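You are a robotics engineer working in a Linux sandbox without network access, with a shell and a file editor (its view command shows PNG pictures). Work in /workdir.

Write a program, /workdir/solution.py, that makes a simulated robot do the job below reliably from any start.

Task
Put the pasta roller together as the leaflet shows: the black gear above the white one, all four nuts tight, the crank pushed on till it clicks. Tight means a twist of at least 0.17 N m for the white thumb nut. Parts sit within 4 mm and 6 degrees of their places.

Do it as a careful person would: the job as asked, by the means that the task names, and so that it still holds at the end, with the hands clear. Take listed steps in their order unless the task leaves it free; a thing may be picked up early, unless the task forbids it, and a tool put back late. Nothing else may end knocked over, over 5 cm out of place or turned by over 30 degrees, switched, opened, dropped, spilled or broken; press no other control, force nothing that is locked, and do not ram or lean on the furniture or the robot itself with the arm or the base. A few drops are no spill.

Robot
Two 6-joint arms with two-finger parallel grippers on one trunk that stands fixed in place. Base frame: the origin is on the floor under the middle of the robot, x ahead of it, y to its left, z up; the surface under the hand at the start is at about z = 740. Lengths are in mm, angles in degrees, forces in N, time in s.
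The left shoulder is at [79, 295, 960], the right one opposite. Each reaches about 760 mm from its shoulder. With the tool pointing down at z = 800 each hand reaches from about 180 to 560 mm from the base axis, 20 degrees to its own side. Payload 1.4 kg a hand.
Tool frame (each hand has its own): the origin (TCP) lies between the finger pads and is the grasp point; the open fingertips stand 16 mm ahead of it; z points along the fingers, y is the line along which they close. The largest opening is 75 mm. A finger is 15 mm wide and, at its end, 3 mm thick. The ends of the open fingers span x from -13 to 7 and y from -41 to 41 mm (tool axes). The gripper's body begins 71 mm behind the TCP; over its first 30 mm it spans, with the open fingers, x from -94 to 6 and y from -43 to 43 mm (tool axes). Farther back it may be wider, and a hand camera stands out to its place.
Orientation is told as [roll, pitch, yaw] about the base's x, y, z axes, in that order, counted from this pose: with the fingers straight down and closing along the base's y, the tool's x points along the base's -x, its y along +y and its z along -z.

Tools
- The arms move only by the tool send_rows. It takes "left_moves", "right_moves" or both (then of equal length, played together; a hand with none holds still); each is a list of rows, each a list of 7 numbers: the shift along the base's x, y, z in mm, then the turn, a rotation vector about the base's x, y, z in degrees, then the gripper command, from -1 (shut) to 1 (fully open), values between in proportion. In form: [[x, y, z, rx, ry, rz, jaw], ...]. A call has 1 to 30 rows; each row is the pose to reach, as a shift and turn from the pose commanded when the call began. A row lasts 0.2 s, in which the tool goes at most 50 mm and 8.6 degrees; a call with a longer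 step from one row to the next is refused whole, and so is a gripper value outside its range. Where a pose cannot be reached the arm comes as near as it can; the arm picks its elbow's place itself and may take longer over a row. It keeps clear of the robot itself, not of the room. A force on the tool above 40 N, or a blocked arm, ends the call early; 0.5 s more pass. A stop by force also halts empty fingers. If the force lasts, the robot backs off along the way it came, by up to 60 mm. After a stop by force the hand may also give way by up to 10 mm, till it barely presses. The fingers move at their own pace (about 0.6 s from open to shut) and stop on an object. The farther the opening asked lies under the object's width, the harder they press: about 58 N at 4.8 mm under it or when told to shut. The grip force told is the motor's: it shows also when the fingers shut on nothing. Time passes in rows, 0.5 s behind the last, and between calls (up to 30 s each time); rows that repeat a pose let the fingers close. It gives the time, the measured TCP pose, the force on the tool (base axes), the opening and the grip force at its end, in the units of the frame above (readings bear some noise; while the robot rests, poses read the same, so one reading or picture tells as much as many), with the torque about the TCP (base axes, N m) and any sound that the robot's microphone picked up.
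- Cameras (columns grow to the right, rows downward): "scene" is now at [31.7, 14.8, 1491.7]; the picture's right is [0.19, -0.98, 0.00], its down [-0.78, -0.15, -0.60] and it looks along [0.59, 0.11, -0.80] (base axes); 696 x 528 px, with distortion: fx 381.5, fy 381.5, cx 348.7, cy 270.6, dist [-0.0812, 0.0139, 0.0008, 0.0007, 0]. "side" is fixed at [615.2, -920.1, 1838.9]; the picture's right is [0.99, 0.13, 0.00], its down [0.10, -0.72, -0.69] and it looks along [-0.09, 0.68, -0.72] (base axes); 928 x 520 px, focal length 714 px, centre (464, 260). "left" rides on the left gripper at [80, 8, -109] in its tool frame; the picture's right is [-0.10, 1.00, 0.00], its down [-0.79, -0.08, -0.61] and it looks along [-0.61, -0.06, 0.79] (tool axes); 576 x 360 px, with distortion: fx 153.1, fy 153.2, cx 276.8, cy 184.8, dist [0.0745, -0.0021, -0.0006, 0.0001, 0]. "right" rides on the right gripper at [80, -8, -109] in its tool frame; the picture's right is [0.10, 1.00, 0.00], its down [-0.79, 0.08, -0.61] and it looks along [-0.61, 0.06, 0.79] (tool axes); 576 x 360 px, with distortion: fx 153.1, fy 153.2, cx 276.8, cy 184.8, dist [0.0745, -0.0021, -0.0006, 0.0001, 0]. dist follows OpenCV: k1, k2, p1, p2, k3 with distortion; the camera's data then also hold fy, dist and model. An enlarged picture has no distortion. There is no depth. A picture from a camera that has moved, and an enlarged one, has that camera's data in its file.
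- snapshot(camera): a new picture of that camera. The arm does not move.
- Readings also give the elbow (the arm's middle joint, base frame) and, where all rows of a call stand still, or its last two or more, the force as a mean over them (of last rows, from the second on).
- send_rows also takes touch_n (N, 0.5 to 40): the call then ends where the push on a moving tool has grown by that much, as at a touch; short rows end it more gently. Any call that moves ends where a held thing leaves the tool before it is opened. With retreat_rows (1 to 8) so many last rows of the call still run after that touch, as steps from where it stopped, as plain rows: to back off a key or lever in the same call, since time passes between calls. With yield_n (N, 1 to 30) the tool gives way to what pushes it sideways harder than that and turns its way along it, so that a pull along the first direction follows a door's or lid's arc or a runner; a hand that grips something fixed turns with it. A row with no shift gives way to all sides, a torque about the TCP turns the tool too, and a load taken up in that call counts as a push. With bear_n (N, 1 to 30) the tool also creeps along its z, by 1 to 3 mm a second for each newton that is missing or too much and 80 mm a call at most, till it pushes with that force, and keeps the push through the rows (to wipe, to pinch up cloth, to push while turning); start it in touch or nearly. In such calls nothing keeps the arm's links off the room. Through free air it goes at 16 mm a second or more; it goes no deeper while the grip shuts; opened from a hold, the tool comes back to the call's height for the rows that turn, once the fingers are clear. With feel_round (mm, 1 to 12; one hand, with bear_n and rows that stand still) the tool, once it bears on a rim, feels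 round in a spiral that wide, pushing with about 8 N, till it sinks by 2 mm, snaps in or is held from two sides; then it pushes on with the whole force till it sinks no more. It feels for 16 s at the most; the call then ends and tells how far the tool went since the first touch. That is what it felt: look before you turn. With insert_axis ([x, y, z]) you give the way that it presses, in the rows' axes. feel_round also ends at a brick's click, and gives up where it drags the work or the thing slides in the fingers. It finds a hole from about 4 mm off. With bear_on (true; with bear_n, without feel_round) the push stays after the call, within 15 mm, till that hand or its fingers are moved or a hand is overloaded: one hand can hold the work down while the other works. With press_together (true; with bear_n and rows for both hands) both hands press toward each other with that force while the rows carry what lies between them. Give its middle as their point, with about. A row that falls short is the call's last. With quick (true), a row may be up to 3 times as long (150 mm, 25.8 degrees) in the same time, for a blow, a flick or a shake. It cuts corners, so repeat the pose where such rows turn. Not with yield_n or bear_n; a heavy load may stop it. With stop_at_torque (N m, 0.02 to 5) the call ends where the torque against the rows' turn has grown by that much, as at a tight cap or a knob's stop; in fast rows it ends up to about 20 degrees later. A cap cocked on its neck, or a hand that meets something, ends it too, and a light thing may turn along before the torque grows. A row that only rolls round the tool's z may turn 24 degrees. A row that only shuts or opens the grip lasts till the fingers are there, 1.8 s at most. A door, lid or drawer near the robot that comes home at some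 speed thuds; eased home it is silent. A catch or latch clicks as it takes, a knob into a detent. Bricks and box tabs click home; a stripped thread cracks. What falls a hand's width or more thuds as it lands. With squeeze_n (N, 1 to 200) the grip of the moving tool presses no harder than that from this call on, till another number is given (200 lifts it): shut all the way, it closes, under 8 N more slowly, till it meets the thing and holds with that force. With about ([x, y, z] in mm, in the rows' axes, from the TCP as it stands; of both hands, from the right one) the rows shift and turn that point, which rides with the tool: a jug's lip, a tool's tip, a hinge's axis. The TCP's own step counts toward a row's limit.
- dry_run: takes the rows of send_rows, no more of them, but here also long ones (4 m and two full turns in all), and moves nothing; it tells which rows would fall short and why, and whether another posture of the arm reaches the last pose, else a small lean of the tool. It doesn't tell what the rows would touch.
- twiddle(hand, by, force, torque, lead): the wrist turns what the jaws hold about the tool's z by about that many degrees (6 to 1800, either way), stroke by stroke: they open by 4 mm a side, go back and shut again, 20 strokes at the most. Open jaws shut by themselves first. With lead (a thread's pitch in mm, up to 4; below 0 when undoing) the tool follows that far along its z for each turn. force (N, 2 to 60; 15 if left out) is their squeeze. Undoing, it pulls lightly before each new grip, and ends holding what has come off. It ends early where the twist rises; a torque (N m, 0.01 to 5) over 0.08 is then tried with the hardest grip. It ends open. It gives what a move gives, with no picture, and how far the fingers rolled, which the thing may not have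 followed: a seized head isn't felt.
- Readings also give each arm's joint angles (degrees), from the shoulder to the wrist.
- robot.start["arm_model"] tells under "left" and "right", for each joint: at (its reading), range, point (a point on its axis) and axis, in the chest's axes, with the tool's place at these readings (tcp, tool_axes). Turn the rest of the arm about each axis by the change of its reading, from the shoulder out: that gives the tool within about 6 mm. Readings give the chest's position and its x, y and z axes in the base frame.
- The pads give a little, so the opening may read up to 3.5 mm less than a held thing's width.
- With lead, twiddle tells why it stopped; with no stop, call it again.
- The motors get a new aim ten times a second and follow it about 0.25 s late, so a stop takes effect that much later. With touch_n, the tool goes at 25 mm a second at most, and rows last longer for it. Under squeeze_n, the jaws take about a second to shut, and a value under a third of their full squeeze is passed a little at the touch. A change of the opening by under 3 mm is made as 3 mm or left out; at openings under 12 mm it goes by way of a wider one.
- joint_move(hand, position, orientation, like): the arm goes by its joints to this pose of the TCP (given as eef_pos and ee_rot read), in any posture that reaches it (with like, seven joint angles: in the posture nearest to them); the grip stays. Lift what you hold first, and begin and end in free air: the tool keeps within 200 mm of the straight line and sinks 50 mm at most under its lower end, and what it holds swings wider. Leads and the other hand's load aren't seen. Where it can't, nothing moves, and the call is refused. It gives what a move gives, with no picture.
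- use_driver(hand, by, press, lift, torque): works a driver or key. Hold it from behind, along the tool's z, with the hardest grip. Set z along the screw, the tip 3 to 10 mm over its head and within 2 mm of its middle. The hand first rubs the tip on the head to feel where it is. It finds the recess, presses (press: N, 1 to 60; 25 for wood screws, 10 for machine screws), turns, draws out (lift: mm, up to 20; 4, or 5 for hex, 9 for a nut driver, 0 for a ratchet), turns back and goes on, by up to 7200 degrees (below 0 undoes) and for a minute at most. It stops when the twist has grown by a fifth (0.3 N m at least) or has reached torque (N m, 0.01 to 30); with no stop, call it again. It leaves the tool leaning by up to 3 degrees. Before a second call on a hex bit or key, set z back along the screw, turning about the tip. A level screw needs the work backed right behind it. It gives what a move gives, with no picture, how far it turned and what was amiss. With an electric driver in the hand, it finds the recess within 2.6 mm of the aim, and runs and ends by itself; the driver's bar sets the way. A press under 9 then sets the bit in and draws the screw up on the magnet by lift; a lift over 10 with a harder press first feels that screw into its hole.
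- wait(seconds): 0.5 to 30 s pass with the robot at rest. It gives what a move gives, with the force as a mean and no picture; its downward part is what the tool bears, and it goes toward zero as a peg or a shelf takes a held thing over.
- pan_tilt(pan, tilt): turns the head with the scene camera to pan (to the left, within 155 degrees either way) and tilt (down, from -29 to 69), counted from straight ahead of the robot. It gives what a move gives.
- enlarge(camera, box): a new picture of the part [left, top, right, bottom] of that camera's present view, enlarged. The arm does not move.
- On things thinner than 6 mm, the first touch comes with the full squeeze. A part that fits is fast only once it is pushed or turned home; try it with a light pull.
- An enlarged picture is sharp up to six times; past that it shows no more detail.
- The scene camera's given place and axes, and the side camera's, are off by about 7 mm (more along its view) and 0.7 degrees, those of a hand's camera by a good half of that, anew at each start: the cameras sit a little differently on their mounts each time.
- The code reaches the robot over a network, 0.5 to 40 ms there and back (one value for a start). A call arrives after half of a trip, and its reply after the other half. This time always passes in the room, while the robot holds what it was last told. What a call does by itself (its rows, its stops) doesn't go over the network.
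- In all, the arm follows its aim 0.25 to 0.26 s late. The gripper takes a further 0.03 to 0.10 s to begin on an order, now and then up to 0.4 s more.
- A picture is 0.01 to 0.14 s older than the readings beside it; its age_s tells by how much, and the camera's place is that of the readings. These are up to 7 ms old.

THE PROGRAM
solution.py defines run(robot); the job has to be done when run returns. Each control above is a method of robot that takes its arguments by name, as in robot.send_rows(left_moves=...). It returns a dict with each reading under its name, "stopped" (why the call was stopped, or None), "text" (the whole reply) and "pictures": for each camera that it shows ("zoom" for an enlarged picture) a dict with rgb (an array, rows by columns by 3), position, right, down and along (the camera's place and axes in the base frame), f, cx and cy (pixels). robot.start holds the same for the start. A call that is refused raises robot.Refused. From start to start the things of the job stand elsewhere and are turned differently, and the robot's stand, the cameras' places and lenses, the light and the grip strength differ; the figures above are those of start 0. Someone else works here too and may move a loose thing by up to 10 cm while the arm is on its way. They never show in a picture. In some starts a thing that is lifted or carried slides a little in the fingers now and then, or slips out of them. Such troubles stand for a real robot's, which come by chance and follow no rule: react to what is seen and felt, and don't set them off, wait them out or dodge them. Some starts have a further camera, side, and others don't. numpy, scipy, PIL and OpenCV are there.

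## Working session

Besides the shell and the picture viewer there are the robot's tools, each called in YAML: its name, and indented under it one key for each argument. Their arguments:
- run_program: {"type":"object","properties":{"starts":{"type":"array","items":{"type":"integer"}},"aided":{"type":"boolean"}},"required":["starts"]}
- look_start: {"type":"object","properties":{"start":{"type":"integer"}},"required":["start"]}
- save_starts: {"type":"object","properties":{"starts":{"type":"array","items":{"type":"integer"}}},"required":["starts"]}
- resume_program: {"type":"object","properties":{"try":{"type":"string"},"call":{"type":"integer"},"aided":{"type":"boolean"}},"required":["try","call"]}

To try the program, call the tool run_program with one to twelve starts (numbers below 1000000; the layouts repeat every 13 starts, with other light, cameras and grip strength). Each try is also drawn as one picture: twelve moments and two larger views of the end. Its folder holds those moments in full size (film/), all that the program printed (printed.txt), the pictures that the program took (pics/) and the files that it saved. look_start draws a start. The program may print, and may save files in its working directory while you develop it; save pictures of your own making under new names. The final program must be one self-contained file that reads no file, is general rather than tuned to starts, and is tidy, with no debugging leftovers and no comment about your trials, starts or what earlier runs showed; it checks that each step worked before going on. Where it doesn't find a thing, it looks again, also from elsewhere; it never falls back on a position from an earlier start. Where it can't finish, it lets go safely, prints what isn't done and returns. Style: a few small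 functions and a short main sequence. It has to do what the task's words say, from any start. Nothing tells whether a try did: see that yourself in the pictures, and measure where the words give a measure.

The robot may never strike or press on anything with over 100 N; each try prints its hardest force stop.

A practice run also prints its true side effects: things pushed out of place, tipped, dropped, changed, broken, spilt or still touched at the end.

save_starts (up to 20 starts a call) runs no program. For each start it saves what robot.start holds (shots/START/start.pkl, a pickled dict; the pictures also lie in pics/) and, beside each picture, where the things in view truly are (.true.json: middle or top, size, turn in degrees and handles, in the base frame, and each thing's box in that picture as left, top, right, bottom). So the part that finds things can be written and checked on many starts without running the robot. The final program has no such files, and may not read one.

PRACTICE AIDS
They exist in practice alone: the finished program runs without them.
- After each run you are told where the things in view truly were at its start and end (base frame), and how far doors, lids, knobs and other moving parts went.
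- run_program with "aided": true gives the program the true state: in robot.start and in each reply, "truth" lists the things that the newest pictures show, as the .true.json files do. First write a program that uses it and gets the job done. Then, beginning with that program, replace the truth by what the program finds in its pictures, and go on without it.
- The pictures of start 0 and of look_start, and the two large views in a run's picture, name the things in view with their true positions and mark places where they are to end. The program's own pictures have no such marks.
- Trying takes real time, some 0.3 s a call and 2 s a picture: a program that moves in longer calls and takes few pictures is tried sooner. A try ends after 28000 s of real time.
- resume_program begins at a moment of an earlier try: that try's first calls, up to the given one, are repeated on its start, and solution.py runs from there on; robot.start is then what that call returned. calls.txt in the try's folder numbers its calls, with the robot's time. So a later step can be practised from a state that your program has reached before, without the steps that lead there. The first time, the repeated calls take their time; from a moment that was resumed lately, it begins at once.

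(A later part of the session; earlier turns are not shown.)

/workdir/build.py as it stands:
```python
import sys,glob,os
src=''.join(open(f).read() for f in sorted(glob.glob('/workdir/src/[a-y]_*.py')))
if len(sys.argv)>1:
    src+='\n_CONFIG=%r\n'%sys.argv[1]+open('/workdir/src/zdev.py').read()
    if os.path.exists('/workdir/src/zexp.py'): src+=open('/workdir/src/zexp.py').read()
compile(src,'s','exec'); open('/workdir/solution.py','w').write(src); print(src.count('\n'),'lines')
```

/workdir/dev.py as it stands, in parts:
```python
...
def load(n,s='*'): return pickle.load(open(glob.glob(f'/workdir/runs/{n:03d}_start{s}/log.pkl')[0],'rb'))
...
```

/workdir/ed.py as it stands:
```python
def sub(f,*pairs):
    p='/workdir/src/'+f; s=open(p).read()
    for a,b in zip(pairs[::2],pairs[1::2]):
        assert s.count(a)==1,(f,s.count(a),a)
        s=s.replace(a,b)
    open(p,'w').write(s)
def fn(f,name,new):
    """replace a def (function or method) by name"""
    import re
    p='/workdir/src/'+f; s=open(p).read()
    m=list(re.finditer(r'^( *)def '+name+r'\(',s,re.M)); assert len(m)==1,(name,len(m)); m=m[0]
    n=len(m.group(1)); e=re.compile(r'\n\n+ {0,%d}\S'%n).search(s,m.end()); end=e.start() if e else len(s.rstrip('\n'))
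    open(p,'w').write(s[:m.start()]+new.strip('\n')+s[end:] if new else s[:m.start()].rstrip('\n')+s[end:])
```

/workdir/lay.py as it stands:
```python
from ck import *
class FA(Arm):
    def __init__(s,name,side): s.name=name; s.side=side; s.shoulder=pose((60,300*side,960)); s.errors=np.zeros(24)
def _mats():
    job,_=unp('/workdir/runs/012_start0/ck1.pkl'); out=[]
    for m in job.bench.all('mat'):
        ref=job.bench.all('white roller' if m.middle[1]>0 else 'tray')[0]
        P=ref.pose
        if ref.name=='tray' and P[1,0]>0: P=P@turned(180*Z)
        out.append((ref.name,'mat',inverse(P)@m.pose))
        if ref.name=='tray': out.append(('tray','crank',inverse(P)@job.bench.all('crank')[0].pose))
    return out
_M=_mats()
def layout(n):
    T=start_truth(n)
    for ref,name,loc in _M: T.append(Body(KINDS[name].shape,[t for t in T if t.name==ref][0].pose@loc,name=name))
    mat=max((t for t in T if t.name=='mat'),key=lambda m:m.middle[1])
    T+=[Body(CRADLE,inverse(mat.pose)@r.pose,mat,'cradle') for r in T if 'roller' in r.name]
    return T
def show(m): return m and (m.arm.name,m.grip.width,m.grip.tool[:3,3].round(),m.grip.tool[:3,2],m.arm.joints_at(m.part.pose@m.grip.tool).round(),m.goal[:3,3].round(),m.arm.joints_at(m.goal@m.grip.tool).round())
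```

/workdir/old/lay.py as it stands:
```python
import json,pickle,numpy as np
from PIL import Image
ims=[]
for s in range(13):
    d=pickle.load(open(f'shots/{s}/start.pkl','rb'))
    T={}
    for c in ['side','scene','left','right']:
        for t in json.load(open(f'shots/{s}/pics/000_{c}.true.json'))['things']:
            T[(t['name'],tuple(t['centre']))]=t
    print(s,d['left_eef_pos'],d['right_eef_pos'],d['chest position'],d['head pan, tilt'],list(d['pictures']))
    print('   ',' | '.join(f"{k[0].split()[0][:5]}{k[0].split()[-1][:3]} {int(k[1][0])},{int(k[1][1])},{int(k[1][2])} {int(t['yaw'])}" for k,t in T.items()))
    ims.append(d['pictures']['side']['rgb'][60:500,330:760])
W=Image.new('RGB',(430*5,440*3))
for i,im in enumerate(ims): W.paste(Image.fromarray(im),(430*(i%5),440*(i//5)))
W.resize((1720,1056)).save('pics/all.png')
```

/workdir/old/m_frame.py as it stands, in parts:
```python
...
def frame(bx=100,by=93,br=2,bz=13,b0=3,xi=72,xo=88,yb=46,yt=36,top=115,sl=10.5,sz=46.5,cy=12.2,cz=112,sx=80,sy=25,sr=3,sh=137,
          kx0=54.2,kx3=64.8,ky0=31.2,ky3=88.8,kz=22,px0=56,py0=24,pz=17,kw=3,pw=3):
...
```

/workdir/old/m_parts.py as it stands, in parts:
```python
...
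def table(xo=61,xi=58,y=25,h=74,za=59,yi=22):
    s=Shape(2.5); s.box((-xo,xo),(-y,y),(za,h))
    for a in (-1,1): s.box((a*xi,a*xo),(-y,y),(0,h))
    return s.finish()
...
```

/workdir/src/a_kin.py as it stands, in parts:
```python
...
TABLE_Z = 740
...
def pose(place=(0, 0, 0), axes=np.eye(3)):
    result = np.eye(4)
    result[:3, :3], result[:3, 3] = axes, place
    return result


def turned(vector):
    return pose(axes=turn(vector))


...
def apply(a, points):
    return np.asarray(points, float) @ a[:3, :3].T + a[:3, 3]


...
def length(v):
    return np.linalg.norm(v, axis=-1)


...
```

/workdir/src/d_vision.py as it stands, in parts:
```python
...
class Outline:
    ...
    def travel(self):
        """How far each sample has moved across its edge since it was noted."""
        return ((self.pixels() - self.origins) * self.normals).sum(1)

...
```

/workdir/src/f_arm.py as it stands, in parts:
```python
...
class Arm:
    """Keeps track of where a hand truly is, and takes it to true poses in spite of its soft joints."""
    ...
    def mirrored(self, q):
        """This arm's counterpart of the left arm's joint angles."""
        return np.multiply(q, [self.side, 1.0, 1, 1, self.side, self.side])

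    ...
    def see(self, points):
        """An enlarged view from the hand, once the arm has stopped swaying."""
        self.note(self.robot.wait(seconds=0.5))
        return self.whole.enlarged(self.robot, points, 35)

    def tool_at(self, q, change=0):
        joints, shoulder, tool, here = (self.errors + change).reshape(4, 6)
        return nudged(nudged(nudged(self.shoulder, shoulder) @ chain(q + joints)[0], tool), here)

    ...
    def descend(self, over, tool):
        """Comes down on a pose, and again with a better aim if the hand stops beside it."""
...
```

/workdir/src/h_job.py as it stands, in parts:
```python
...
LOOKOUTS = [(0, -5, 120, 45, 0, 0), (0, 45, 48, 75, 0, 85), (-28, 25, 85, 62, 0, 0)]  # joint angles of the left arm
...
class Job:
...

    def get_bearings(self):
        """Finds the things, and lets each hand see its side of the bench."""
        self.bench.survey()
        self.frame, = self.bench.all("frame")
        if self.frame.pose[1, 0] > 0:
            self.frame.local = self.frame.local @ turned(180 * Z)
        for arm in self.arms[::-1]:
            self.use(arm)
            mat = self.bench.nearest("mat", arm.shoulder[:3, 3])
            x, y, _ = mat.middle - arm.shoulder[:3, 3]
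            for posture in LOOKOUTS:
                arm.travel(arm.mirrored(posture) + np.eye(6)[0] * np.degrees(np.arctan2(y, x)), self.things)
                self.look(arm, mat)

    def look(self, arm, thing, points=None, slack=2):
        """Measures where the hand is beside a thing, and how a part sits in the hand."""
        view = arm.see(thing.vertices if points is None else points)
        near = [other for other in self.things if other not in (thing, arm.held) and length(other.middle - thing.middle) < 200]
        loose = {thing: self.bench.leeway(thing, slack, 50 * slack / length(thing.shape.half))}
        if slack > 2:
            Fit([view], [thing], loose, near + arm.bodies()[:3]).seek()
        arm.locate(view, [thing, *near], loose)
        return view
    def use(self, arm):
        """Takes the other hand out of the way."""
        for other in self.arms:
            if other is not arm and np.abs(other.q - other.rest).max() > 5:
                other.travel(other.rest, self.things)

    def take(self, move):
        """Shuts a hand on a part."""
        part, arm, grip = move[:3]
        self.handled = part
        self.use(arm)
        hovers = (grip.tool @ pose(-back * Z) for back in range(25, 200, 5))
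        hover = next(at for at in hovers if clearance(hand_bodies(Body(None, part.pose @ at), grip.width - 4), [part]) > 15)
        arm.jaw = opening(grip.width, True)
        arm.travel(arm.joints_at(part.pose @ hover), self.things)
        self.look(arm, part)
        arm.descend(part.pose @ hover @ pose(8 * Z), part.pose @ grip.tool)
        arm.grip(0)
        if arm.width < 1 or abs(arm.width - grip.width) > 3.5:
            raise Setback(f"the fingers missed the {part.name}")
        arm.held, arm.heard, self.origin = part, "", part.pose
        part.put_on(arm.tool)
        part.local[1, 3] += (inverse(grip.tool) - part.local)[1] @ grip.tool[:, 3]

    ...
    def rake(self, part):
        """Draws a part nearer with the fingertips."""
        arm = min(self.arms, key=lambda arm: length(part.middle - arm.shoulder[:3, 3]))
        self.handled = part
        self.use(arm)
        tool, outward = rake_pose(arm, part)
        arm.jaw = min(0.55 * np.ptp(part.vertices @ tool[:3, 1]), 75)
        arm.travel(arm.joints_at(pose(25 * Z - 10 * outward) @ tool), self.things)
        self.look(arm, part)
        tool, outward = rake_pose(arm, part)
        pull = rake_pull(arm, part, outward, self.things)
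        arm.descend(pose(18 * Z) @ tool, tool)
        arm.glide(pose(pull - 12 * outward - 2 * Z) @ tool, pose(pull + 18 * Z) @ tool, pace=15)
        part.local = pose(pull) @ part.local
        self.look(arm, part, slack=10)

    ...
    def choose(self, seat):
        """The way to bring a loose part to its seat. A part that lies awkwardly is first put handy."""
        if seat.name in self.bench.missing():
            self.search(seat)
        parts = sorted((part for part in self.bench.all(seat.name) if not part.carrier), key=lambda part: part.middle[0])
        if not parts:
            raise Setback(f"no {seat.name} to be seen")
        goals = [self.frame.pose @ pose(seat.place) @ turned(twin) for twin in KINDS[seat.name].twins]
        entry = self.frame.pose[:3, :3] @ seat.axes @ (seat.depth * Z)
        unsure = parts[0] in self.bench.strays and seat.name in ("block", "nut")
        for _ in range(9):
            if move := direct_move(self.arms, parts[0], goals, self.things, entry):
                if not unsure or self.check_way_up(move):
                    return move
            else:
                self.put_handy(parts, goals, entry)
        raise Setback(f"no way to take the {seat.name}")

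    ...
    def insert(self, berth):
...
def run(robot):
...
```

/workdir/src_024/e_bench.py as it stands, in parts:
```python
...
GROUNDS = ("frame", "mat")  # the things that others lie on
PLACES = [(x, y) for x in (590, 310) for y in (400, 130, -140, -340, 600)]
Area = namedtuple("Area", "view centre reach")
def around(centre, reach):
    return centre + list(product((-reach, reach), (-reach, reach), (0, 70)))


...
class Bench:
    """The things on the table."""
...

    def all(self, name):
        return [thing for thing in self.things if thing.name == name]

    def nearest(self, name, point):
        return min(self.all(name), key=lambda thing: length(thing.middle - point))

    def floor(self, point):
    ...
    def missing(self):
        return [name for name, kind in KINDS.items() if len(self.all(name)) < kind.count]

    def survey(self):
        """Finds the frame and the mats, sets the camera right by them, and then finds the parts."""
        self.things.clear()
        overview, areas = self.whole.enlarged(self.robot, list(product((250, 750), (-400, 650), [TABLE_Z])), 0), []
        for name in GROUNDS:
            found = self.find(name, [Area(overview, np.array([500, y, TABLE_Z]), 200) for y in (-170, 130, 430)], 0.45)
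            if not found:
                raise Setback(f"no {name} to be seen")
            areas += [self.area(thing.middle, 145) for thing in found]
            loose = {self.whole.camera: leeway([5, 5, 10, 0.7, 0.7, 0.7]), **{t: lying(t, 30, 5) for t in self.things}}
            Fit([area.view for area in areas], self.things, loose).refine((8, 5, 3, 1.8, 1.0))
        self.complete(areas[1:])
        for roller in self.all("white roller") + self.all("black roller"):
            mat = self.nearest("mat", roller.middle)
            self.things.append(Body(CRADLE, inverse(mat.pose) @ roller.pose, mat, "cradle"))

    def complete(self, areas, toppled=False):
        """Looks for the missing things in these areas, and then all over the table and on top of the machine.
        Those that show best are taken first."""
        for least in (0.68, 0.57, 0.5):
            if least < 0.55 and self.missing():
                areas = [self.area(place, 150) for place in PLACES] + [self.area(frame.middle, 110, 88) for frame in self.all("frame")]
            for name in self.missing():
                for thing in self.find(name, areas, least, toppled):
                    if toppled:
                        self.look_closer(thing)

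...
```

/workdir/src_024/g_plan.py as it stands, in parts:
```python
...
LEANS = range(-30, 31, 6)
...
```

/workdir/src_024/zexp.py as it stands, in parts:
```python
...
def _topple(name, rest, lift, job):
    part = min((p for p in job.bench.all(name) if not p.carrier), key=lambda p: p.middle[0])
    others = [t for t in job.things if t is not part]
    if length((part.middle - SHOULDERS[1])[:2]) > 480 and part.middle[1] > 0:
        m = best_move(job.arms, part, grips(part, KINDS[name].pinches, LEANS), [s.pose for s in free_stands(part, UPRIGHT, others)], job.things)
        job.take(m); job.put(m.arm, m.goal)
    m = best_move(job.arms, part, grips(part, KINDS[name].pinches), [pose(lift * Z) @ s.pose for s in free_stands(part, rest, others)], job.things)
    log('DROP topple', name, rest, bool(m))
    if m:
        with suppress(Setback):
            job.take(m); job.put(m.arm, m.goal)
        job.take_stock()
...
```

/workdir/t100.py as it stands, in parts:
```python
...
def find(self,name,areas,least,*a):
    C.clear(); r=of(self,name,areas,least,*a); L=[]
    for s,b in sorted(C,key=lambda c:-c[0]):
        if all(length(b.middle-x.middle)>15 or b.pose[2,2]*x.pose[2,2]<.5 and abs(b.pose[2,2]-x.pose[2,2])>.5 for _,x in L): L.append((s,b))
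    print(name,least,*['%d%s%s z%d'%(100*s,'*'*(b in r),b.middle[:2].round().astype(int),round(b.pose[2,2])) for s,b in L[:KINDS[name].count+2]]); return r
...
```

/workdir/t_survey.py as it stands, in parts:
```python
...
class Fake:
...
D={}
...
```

```bash
cd /workdir && cat ck.py t100.py t_survey.py; cat > /tmp/cov.py <<'E'
import sys; sys.path.insert(0,'/workdir')
from lay import *
st=pickle.load(open('shots/0/start.pkl','rb'))
class R: start=st
for name,side in (('left',1),('right',-1)):
    a=Arm(R,name,side)
    for q in LOOKOUTS+[(0,45,48,75,0,-85),(0,20,80,80,0,85),(0,20,80,80,0,0),(0,5,95,80,0,0),(0,5,95,80,0,85)]:
        T=a.tool_at(a.mirrored(q)); C=T@a.mount
        out=[]
        for u,v in ((0,0),(-.45,-.45),(.45,-.45),(-.9,-.9),(.9,-.9),(-.9,.1),(.9,.1)):
            r=C[:3,:3]@[u,v,1]; out.append((C[:3,3]+r*(744-C[2,3])/r[2])[:2].round())
        print(name,q,T[:3,3].round(),C[:3,3].round(),*out)
E
python /tmp/cov.py
```

```text
from dev import *
import dev
_SH = [k.shape for k in KINDS.values()] + FINGERS + [PALM, MOTOR, CAMERA_MOUNT] + [b.shape for b in FURNITURE] + [CRADLE]
def unp(path, robot=None):
    class U(pickle.Unpickler):
        def persistent_load(s, i): return robot if i == 'robot' else _SH[i] if isinstance(i, int) else getattr(dev,i)
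    return U(open(path, 'rb')).load()
def pic(path):
    d=json.load(open(path+'.json')); d['rgb']=cv2.imread(path+'.png')[...,::-1]; return d
def fitof(path):
    views,seen,others,loose,st=unp(path); C=np.linalg.inv(st)
    return Fit(views,seen,{b:C[6*i:6*i+6,6*i:6*i+6] for i,b in enumerate(loose)},others[len(seen):])
def crop(view,body,outs=(),scale=3,b=12):
    p=view.project(body.vertices); lo=np.maximum(p.min(0)-b,0).astype(int); hi=(p.max(0)+b).astype(int)
    return draw(view,outs,scale)[lo[1]*scale:hi[1]*scale,lo[0]*scale:hi[0]*scale]
def side(ims,path='pics/m.png'):
    h=max(i.shape[0] for i in ims); cv2.imwrite(path,np.hstack([np.pad(i,((0,h-i.shape[0]),(0,4),(0,0))) for i in ims])[...,::-1])
from ck import *
d='runs/024_start100/pics/'
class Fake:
    def __init__(s,d,ks,w='011_scene'): s.W=pic(d+w); s.P=[pic(d+'%03d_zoom'%k) for k in ks if os.path.exists(d+'%03d_zoom.png'%k)]
    def pan_tilt(s,**k): pass
    def snapshot(s,camera): return {'pictures':{'scene':s.W}}
    def enlarge(s,camera,box):
        W=s.W
        def bx(p): k=W['f']/p['f']; h,w=p['rgb'].shape[:2]; return np.array([-p['cx'],-p['cy'],w-p['cx'],h-p['cy']])*k+[W['cx'],W['cy']]*2
        return {'pictures':{'zoom':min(s.P,key=lambda p:length(bx(p)-box))}}
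old=Bench.candidate; C=[]
def cand(self,*a):
    r=old(self,*a); C.append(r); return r
Bench.candidate=cand
of=Bench.find
def find(self,name,areas,least,*a):
    C.clear(); r=of(self,name,areas,least,*a); L=[]
    for s,b in sorted(C,key=lambda c:-c[0]):
        if all(length(b.middle-x.middle)>15 or b.pose[2,2]*x.pose[2,2]<.5 and abs(b.pose[2,2]-x.pose[2,2])>.5 for _,x in L): L.append((s,b))
    print(name,least,*['%d%s%s z%d'%(100*s,'*'*(b in r),b.middle[:2].round().astype(int),round(b.pose[2,2])) for s,b in L[:KINDS[name].count+2]]); return r
Bench.find=find
if __name__=='__main__':
    b=Bench(Fake(d,range(12,28))); b.survey(); print(b.missing())
"""python t_survey.py k n: offline survey on saved pictures of all starts (share k of n)"""
from ck import *
class Fake:
    def __init__(s,d):
        if d.startswith('runs/008'): s.P=[e['pic'] for e in pickle.load(open(d+'/log.pkl','rb')) if e['kind']=='pic']
        elif glob.glob(d+'/v/*.pic'): s.P=[pickle.load(open(p,'rb')) for p in sorted(glob.glob(d+'/v/*.pic'))[:5]]
        else:
            f=sorted(glob.glob(d+'/pics/0[01]?_scene.png'))[-1]; k=int(f.split('/')[-1][:3])
            s.P=[pic(f[:-4])]+[pic(d+'/pics/%03d_zoom'%(k+i)) for i in range(1,7) if os.path.exists(d+'/pics/%03d_zoom.png'%(k+i))][:4]
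        s.more=-4
    def pan_tilt(s,**k): pass
    def snapshot(s,camera): return {'pictures':{'scene':s.P[0]}}
    def enlarge(s,camera,box):
        W=s.P[0]; s.more+=1
        if s.more>0: raise Setback('more')
        def bx(p): k=W['f']/p['f']; h,w=p['rgb'].shape[:2]; return np.array([-p['cx'],-p['cy'],w-p['cx'],h-p['cy']])*k+[W['cx'],W['cy']]*2
        return {'pictures':{'zoom':min(s.P[1:5],key=lambda p:length(bx(p)-box))}}
D={}
for d in sorted(glob.glob('runs/008_*')+glob.glob('runs/01[3-9]_*')+glob.glob('runs/0[2-9]?_*')):
    if d.startswith('runs/008') or len(glob.glob(d+'/pics/0[01]?_scene.png'))>1: D[int(d.split('start')[1])]=d
old=Bench.candidate; S={}
def cand(self,view,body,*a):
    r=old(self,view,body,*a); S.setdefault(body.name,[]).append((*r,view)); return r
Bench.candidate=cand
if __name__=='__main__':
  for n in (sorted(D)[int(sys.argv[1])::int(sys.argv[2])] if sys.argv[1]!='s' else map(int,sys.argv[2:])):
    S.clear(); t=time.process_time(); b=Bench(Fake(D[n])); T=start_truth(n)
    with suppress(Setback): b.survey()
    out=[]
    for k,c in S.items():
        F=b.all(k); near=lambda x,f:length(x.middle-f.middle)<25 and ('roller' not in k or x.pose[1,0]<0)
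        bad=[s for s,x,v in c if not any(near(x,f) for f in F)]
        rank=max((min([v2 for _,_,v2 in c[:i]].count(v) for i,(s,x,v) in enumerate(c) if length(x.middle-f.middle)<2.5) for f in F),default=-1)
        if k=='mat': out.append('M%s'%[int(100*(max(s for s,x,v in c if x is f)-max([s for s,x,v in c if length(x.middle-f.middle)<200 and (not near(x,f) or abs(x.pose[0,0])<.9)],default=0))) for f in F])
        wrong=any(min(length(f.middle-t.middle) for t in T if t.name==k)>25 for f in F if k not in('mat','crank'))
        out.append('%s %d/%d#%d%s'%(k[:3],100*min([s for s,x,v in c if x in F],default=0),100*max(bad,default=0),rank,' WRONG'*wrong))
    print(n,'%.0fs'%(time.process_time()-t),*b.missing(),'|',' '.join(out))
left (0, -5, 120, 45, 0, 0) [345. 300. 933.] [ 233.  308. 1009.] [651. 279.] [394. 174.] [423. 433.] [290. 131.] [327. 498.] [ 684. -223.] [849. 831.]
left (0, 45, 48, 75, 0, 85) [561. 256. 958.] [ 523.  178. 1062.] [639. 433.] [760. 236.] [476. 273.] [839. 105.] [395. 192.] [1243.  504.] [308. 486.]
left (-28, 25, 85, 62, 0, 0) [389. 125. 928.] [ 310.  176. 1025.] [553.  21.] [336.  16.] [474. 222.] [224.  14.] [432. 328.] [ 382. -342.] [839. 325.]
left (0, 45, 48, 75, 0, -85) [561. 344. 958.] [ 539.  423. 1065.] [605. 169.] [477. 352.] [762. 335.] [411. 446.] [870. 449.] [278. 180.] [1164.   -3.]
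left (0, 20, 80, 80, 0, 85) [418. 256. 984.] [ 403.  178. 1094.] [452. 444.] [564. 234.] [273. 288.] [629. 110.] [168. 195.] [888. 425.] [ 39. 583.]
left (0, 20, 80, 80, 0, 0) [378. 300. 984.] [ 299.  308. 1094.] [569. 282.] [369. 153.] [397. 447.] [251.  77.] [296. 544.] [ 588. -153.] [670. 706.]
left (0, 5, 95, 80, 0, 0) [311. 300. 999.] [ 232.  308. 1109.] [513. 281.] [304. 147.] [334. 453.] [181.  67.] [228. 554.] [ 533. -173.] [619. 723.]
left (0, 5, 95, 80, 0, 85) [351. 256. 999.] [ 336.  178. 1109.] [387. 456.] [503. 236.] [200. 292.] [571. 107.] [ 90. 196.] [841. 436.] [-44. 600.]
right (0, -5, 120, 45, 0, 0) [ 345. -300.  933.] [ 233. -307. 1009.] [ 650. -277.] [ 423. -432.] [ 393. -172.] [ 327. -497.] [ 289. -130.] [ 850. -829.] [681. 225.]
right (0, 45, 48, 75, 0, 85) [ 561. -256.  958.] [ 524. -178. 1063.] [ 641. -433.] [ 477. -272.] [ 761. -234.] [ 396. -192.] [ 841. -103.] [ 309. -487.] [1248. -502.]
right (-28, 25, 85, 62, 0, 0) [ 389. -125.  928.] [ 309. -176. 1026.] [551. -19.] [ 473. -221.] [334. -15.] [ 432. -328.] [222. -13.] [ 839. -323.] [380. 343.]
right (0, 45, 48, 75, 0, -85) [ 561. -344.  958.] [ 538. -424. 1066.] [ 603. -170.] [ 761. -335.] [ 475. -353.] [ 870. -449.] [ 409. -447.] [1161.    3.] [ 275. -181.]
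right (0, 20, 80, 80, 0, 85) [ 418. -256.  984.] [ 404. -178. 1094.] [ 454. -444.] [ 274. -287.] [ 565. -233.] [ 168. -195.] [ 630. -108.] [  41. -583.] [ 891. -424.]
right (0, 20, 80, 80, 0, 0) [ 378. -300.  984.] [ 298. -307. 1094.] [ 568. -280.] [ 397. -446.] [ 367. -152.] [ 296. -544.] [249. -76.] [ 671. -704.] [586. 156.]
right (0, 5, 95, 80, 0, 0) [ 311. -300.  999.] [ 231. -307. 1109.] [ 512. -279.] [ 333. -452.] [ 303. -145.] [ 228. -554.] [180. -66.] [ 619. -721.] [531. 176.]
right (0, 5, 95, 80, 0, 85) [ 351. -256.  999.] [ 337. -178. 1109.] [ 389. -455.] [ 202. -292.] [ 505. -235.] [  91. -196.] [ 573. -105.] [ -42. -600.] [ 844. -434.]
```

```bash
cd /workdir && python - <<'E'
from ed import *
fn('h_job.py','get_bearings','''
    def get_bearings(self):
        """Finds the things, and lets each hand see its side of the bench."""
        self.bench.survey()
        self.frame, = self.bench.all("frame")
        if self.frame.pose[1, 0] > 0:
            self.frame.local = self.frame.local @ turned(180 * Z)
        for arm, posture in product(self.arms[::-1], LOOKOUTS):
            self.peer(arm, posture, self.bench.nearest(arm.shoulder[:3, 3], "mat").middle)
        self.search(toppled=False)
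        self.bench.add_cradles()

    def nearest_arm(self, point):
        return min(self.arms, key=lambda arm: length(point - arm.shoulder[:3, 3]))

    def peer(self, arm, posture, place):
        """Takes an arm into a posture, swung toward a place, and measures where its hand is."""
        x, y, _ = place - arm.shoulder[:3, 3]
        self.use(arm)
        arm.travel(arm.mirrored(posture) + np.eye(6)[0] * np.degrees(np.arctan2(y, x)), self.things)
        self.look(arm, self.bench.nearest(place, *GROUNDS))
''')
fn('h_job.py','search','''
    def search(self, toppled):
        """Looks for the missing things with the hands' cameras: on the mats, behind the frame and all over the table."""
        for place in [*(mat.middle for mat in self.bench.all("mat")), apply(self.frame.pose, (0, 130, 4)), *PLACES]:
            if self.bench.missing():
                arm = self.nearest_arm(place)
                with suppress(Setback):
                    self.peer(arm, LOOKOUTS[int(place[0] > 400)], place)
                area = Area(arm.see(around(place, 80)), place, 150)
                for name in self.bench.missing():
                    self.bench.strays += self.bench.find(name, [area], 0.6, toppled)
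''')
sub('h_job.py','''            self.search(seat)
''','''            self.search(toppled=True)
''','''        arm = min(self.arms, key=lambda arm: length(part.middle - arm.shoulder[:3, 3]))
        self.handled = part
''','''        arm, self.handled = self.nearest_arm(part.middle), part
''','''        self.look(arm, part)
        arm.descend(part.pose @ hover''','''        self.look(arm, part, slack=5 if part in self.bench.strays else 2)
        arm.descend(part.pose @ hover''')
sub('e_bench.py','PLACES = [(x, y) for','PLACES = [np.array([x, y, TABLE_Z + 4]) for',
'''    def all(self, name):
        return [thing for thing in self.things if thing.name == name]

    def nearest(self, name, point):
        return min(self.all(name), key=lambda thing: length(thing.middle - point))
''','''    def all(self, *names):
        return [thing for thing in self.things if thing.name in names]

    def nearest(self, point, *names):
        return min(self.all(*names), key=lambda thing: length(thing.middle - point))
''','''        for roller in self.all("white roller") + self.all("black roller"):
            mat = self.nearest("mat", roller.middle)
''','''
    def add_cradles(self):
        for roller in self.all("white roller", "black roller"):
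            mat = self.nearest(roller.middle, "mat")
''')
E
grep -n "nearest(" src/*.py *.py | grep -v "^final\|^solution"; python t100.py 2>&1 | cut -c1-200
```

```text
src/e_bench.py:69:    def nearest(self, point, *names):
src/e_bench.py:153:            mat = self.nearest(roller.middle, "mat")
src/h_job.py:157:            self.peer(arm, posture, self.bench.nearest(arm.shoulder[:3, 3], "mat").middle)
src/h_job.py:169:        self.look(arm, self.bench.nearest(place, *GROUNDS))
frame 0.45 75*[540 135] z1 38[589 287] z1 34[512 419] z1
mat 0.45 72*[558 420] z1 71[544 441] z1 60[657 419] z1 54[642 441] z1
feed table 0.68 74*[586 482] z1 59[675 481] z1 58[451 -74] z1 40[434 402] z1
black roller 0.68 70*[510 419] z1 25[ 570 -137] z1 0[509 447] z1
white roller 0.68 71*[440 429] z1 44[414 439] z1 40[461 425] z1
tray 0.68 52[ 407 -103] z1 45[657 302] z1 44[621 332] z1
crank 0.68 75*[ 603 -261] z1 44[556 326] z1 43[ 600 -231] z1
bridge 0.68 87*[584 347] z1 87*[665 346] z1 49[ 433 -113] z1 45[396 -86] z1
block 0.68 79*[ 425 -153] z1 78*[ 423 -219] z1 77*[ 422 -286] z1 72*[426 -87] z1 47[695 563] z1 45[683 429] z1
nut 0.68 56[696 564] z1 47[422 375] z1 43[425 461] z1 41[ 491 -221] z1 41[692 429] z1 40[668 447] z1
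feed table 0.57 64*[675 481] z1 57[451 -74] z1 42[430 398] z1 36[642 457] z1
tray 0.57 47[ 407 -105] z1 46[651 301] z1 45[440 -73] z1
nut 0.57 47[422 375] z1 45[674 411] z1 43[425 461] z1 42[471 371] z1 41[ 491 -221] z1 40[ 486 -284] z1
tray 0.5 49[650 301] z1 46[440 -73] z1 45[441 758] z1
nut 0.5 59[425 466] z1 45[674 411] z1 44[434 523] z1 43[ 732 -145] z1 43[471 371] z1 43[503 521] z1
['tray', 'nut']
```

```bash
cd /workdir && python - <<'E'
from ed import *
sub('e_bench.py','''        for least in (0.68, 0.57, 0.5):
            if least < 0.55 and self.missing():
''','''        for least, everywhere in ((0.68, False), (0.57, False), (0.52 + 0.2 * self.whole.glare, True)):
            if everywhere and self.missing():
''')
sub('zexp.py','KINDS[name].pinches, LEANS)','KINDS[name].pinches, range(-30, 31, 6))')
E
cat > t_ud.py <<'E'
"""are upright feed tables read as upright when all rests are allowed?"""
from t_survey import *
for n in map(int,sys.argv[1:]):
    b=Bench(Fake(D[n]))
    with suppress(Setback): b.survey()
    b.robot.more=-99; out=[]
    for t in b.all('feed table'):
        b.things.remove(t); S.clear(); t0=time.process_time()
        f=b.find('feed table',[b.area(b.nearest(t.middle,'mat').middle,145)],0.45,True)
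        c=S['feed table']; best=lambda z:max([s for s,x,v in c if round(x.pose[2,2])==z],default=0)
        out.append('up %.2f side %.2f head %.2f (%.0fs)'%(best(1),best(0),best(-1),time.process_time()-t0))
        for x in f: b.things.remove(x)
        b.things.append(t)
    print(n,'glare %.2f'%b.whole.glare,*out,flush=True)
E
(python t_ud.py 101 102 103 104 105 106 > /tmp/u1.txt 2>&1 & python t_ud.py 107 108 109 110 111 100 > /tmp/u2.txt 2>&1; wait); cat /tmp/u1.txt /tmp/u2.txt; python mock.py 4 2>&1 | tail -5
```

```text
101 glare 0.00 up 0.76 side 0.00 head 0.37 (1s) up 0.79 side 0.48 head 0.56 (2s)
102 glare 0.00 up 0.79 side 0.00 head 0.00 (1s) up 0.77 side 0.00 head 0.53 (1s)
103 glare 0.00 up 0.78 side 0.00 head 0.37 (1s) up 0.78 side 0.46 head 0.57 (1s)
104 glare 0.00 up 0.77 side 0.00 head 0.00 (1s) up 0.71 side 0.45 head 0.52 (3s)
105 glare 0.00 up 0.79 side 0.00 head 0.35 (1s) up 0.83 side 0.00 head 0.52 (1s)
106 glare 0.00 up 0.73 side 0.18 head 0.21 (1s) up 0.66 side 0.37 head 0.48 (2s)
107 glare 0.00 up 0.81 side 0.00 head 0.00 (1s) up 0.79 side 0.38 head 0.47 (1s)
108 glare 0.00 up 0.75 side 0.00 head 0.00 (1s) up 0.70 side 0.38 head 0.48 (2s)
109 glare 0.00 up 0.76 side 0.00 head 0.00 (1s) up 0.79 side 0.00 head 0.54 (1s)
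110 glare 0.00 up 0.82 side 0.00 head 0.38 (1s) up 0.83 side 0.00 head 0.56 (1s)
111 glare 0.00 up 0.81 side 0.00 head 0.43 (1s) up 0.84 side 0.49 head 0.58 (2s)
100 glare 0.51 up 0.74 side 0.31 head 0.37 (1s) up 0.66 side 0.53 head 0.52 (3s)
calls 637 pics 80 time 1001
```

```bash
cd /workdir && python - <<'E'
import json,subprocess
st={str(s):[0,1,3,4,18] for s in (103,104,105,106,107,108,109,111)}
print(subprocess.run(['python','build.py',json.dumps({'fits':1,'cap':1100,'steps':st})],capture_output=True,text=True))
E
```

```text
CompletedProcess(args=['python', 'build.py', '{"fits": 1, "cap": 1100, "steps": {"103": [0, 1, 3, 4, 18], "104": [0, 1, 3, 4, 18], "105": [0, 1, 3, 4, 18], "106": [0, 1, 3, 4, 18], "107": [0, 1, 3, 4, 18], "108": [0, 1, 3, 4, 18], "109": [0, 1, 3, 4, 18], "111": [0, 1, 3, 4, 18]}}'], returncode=0, stdout='1921 lines\n', stderr='')
```

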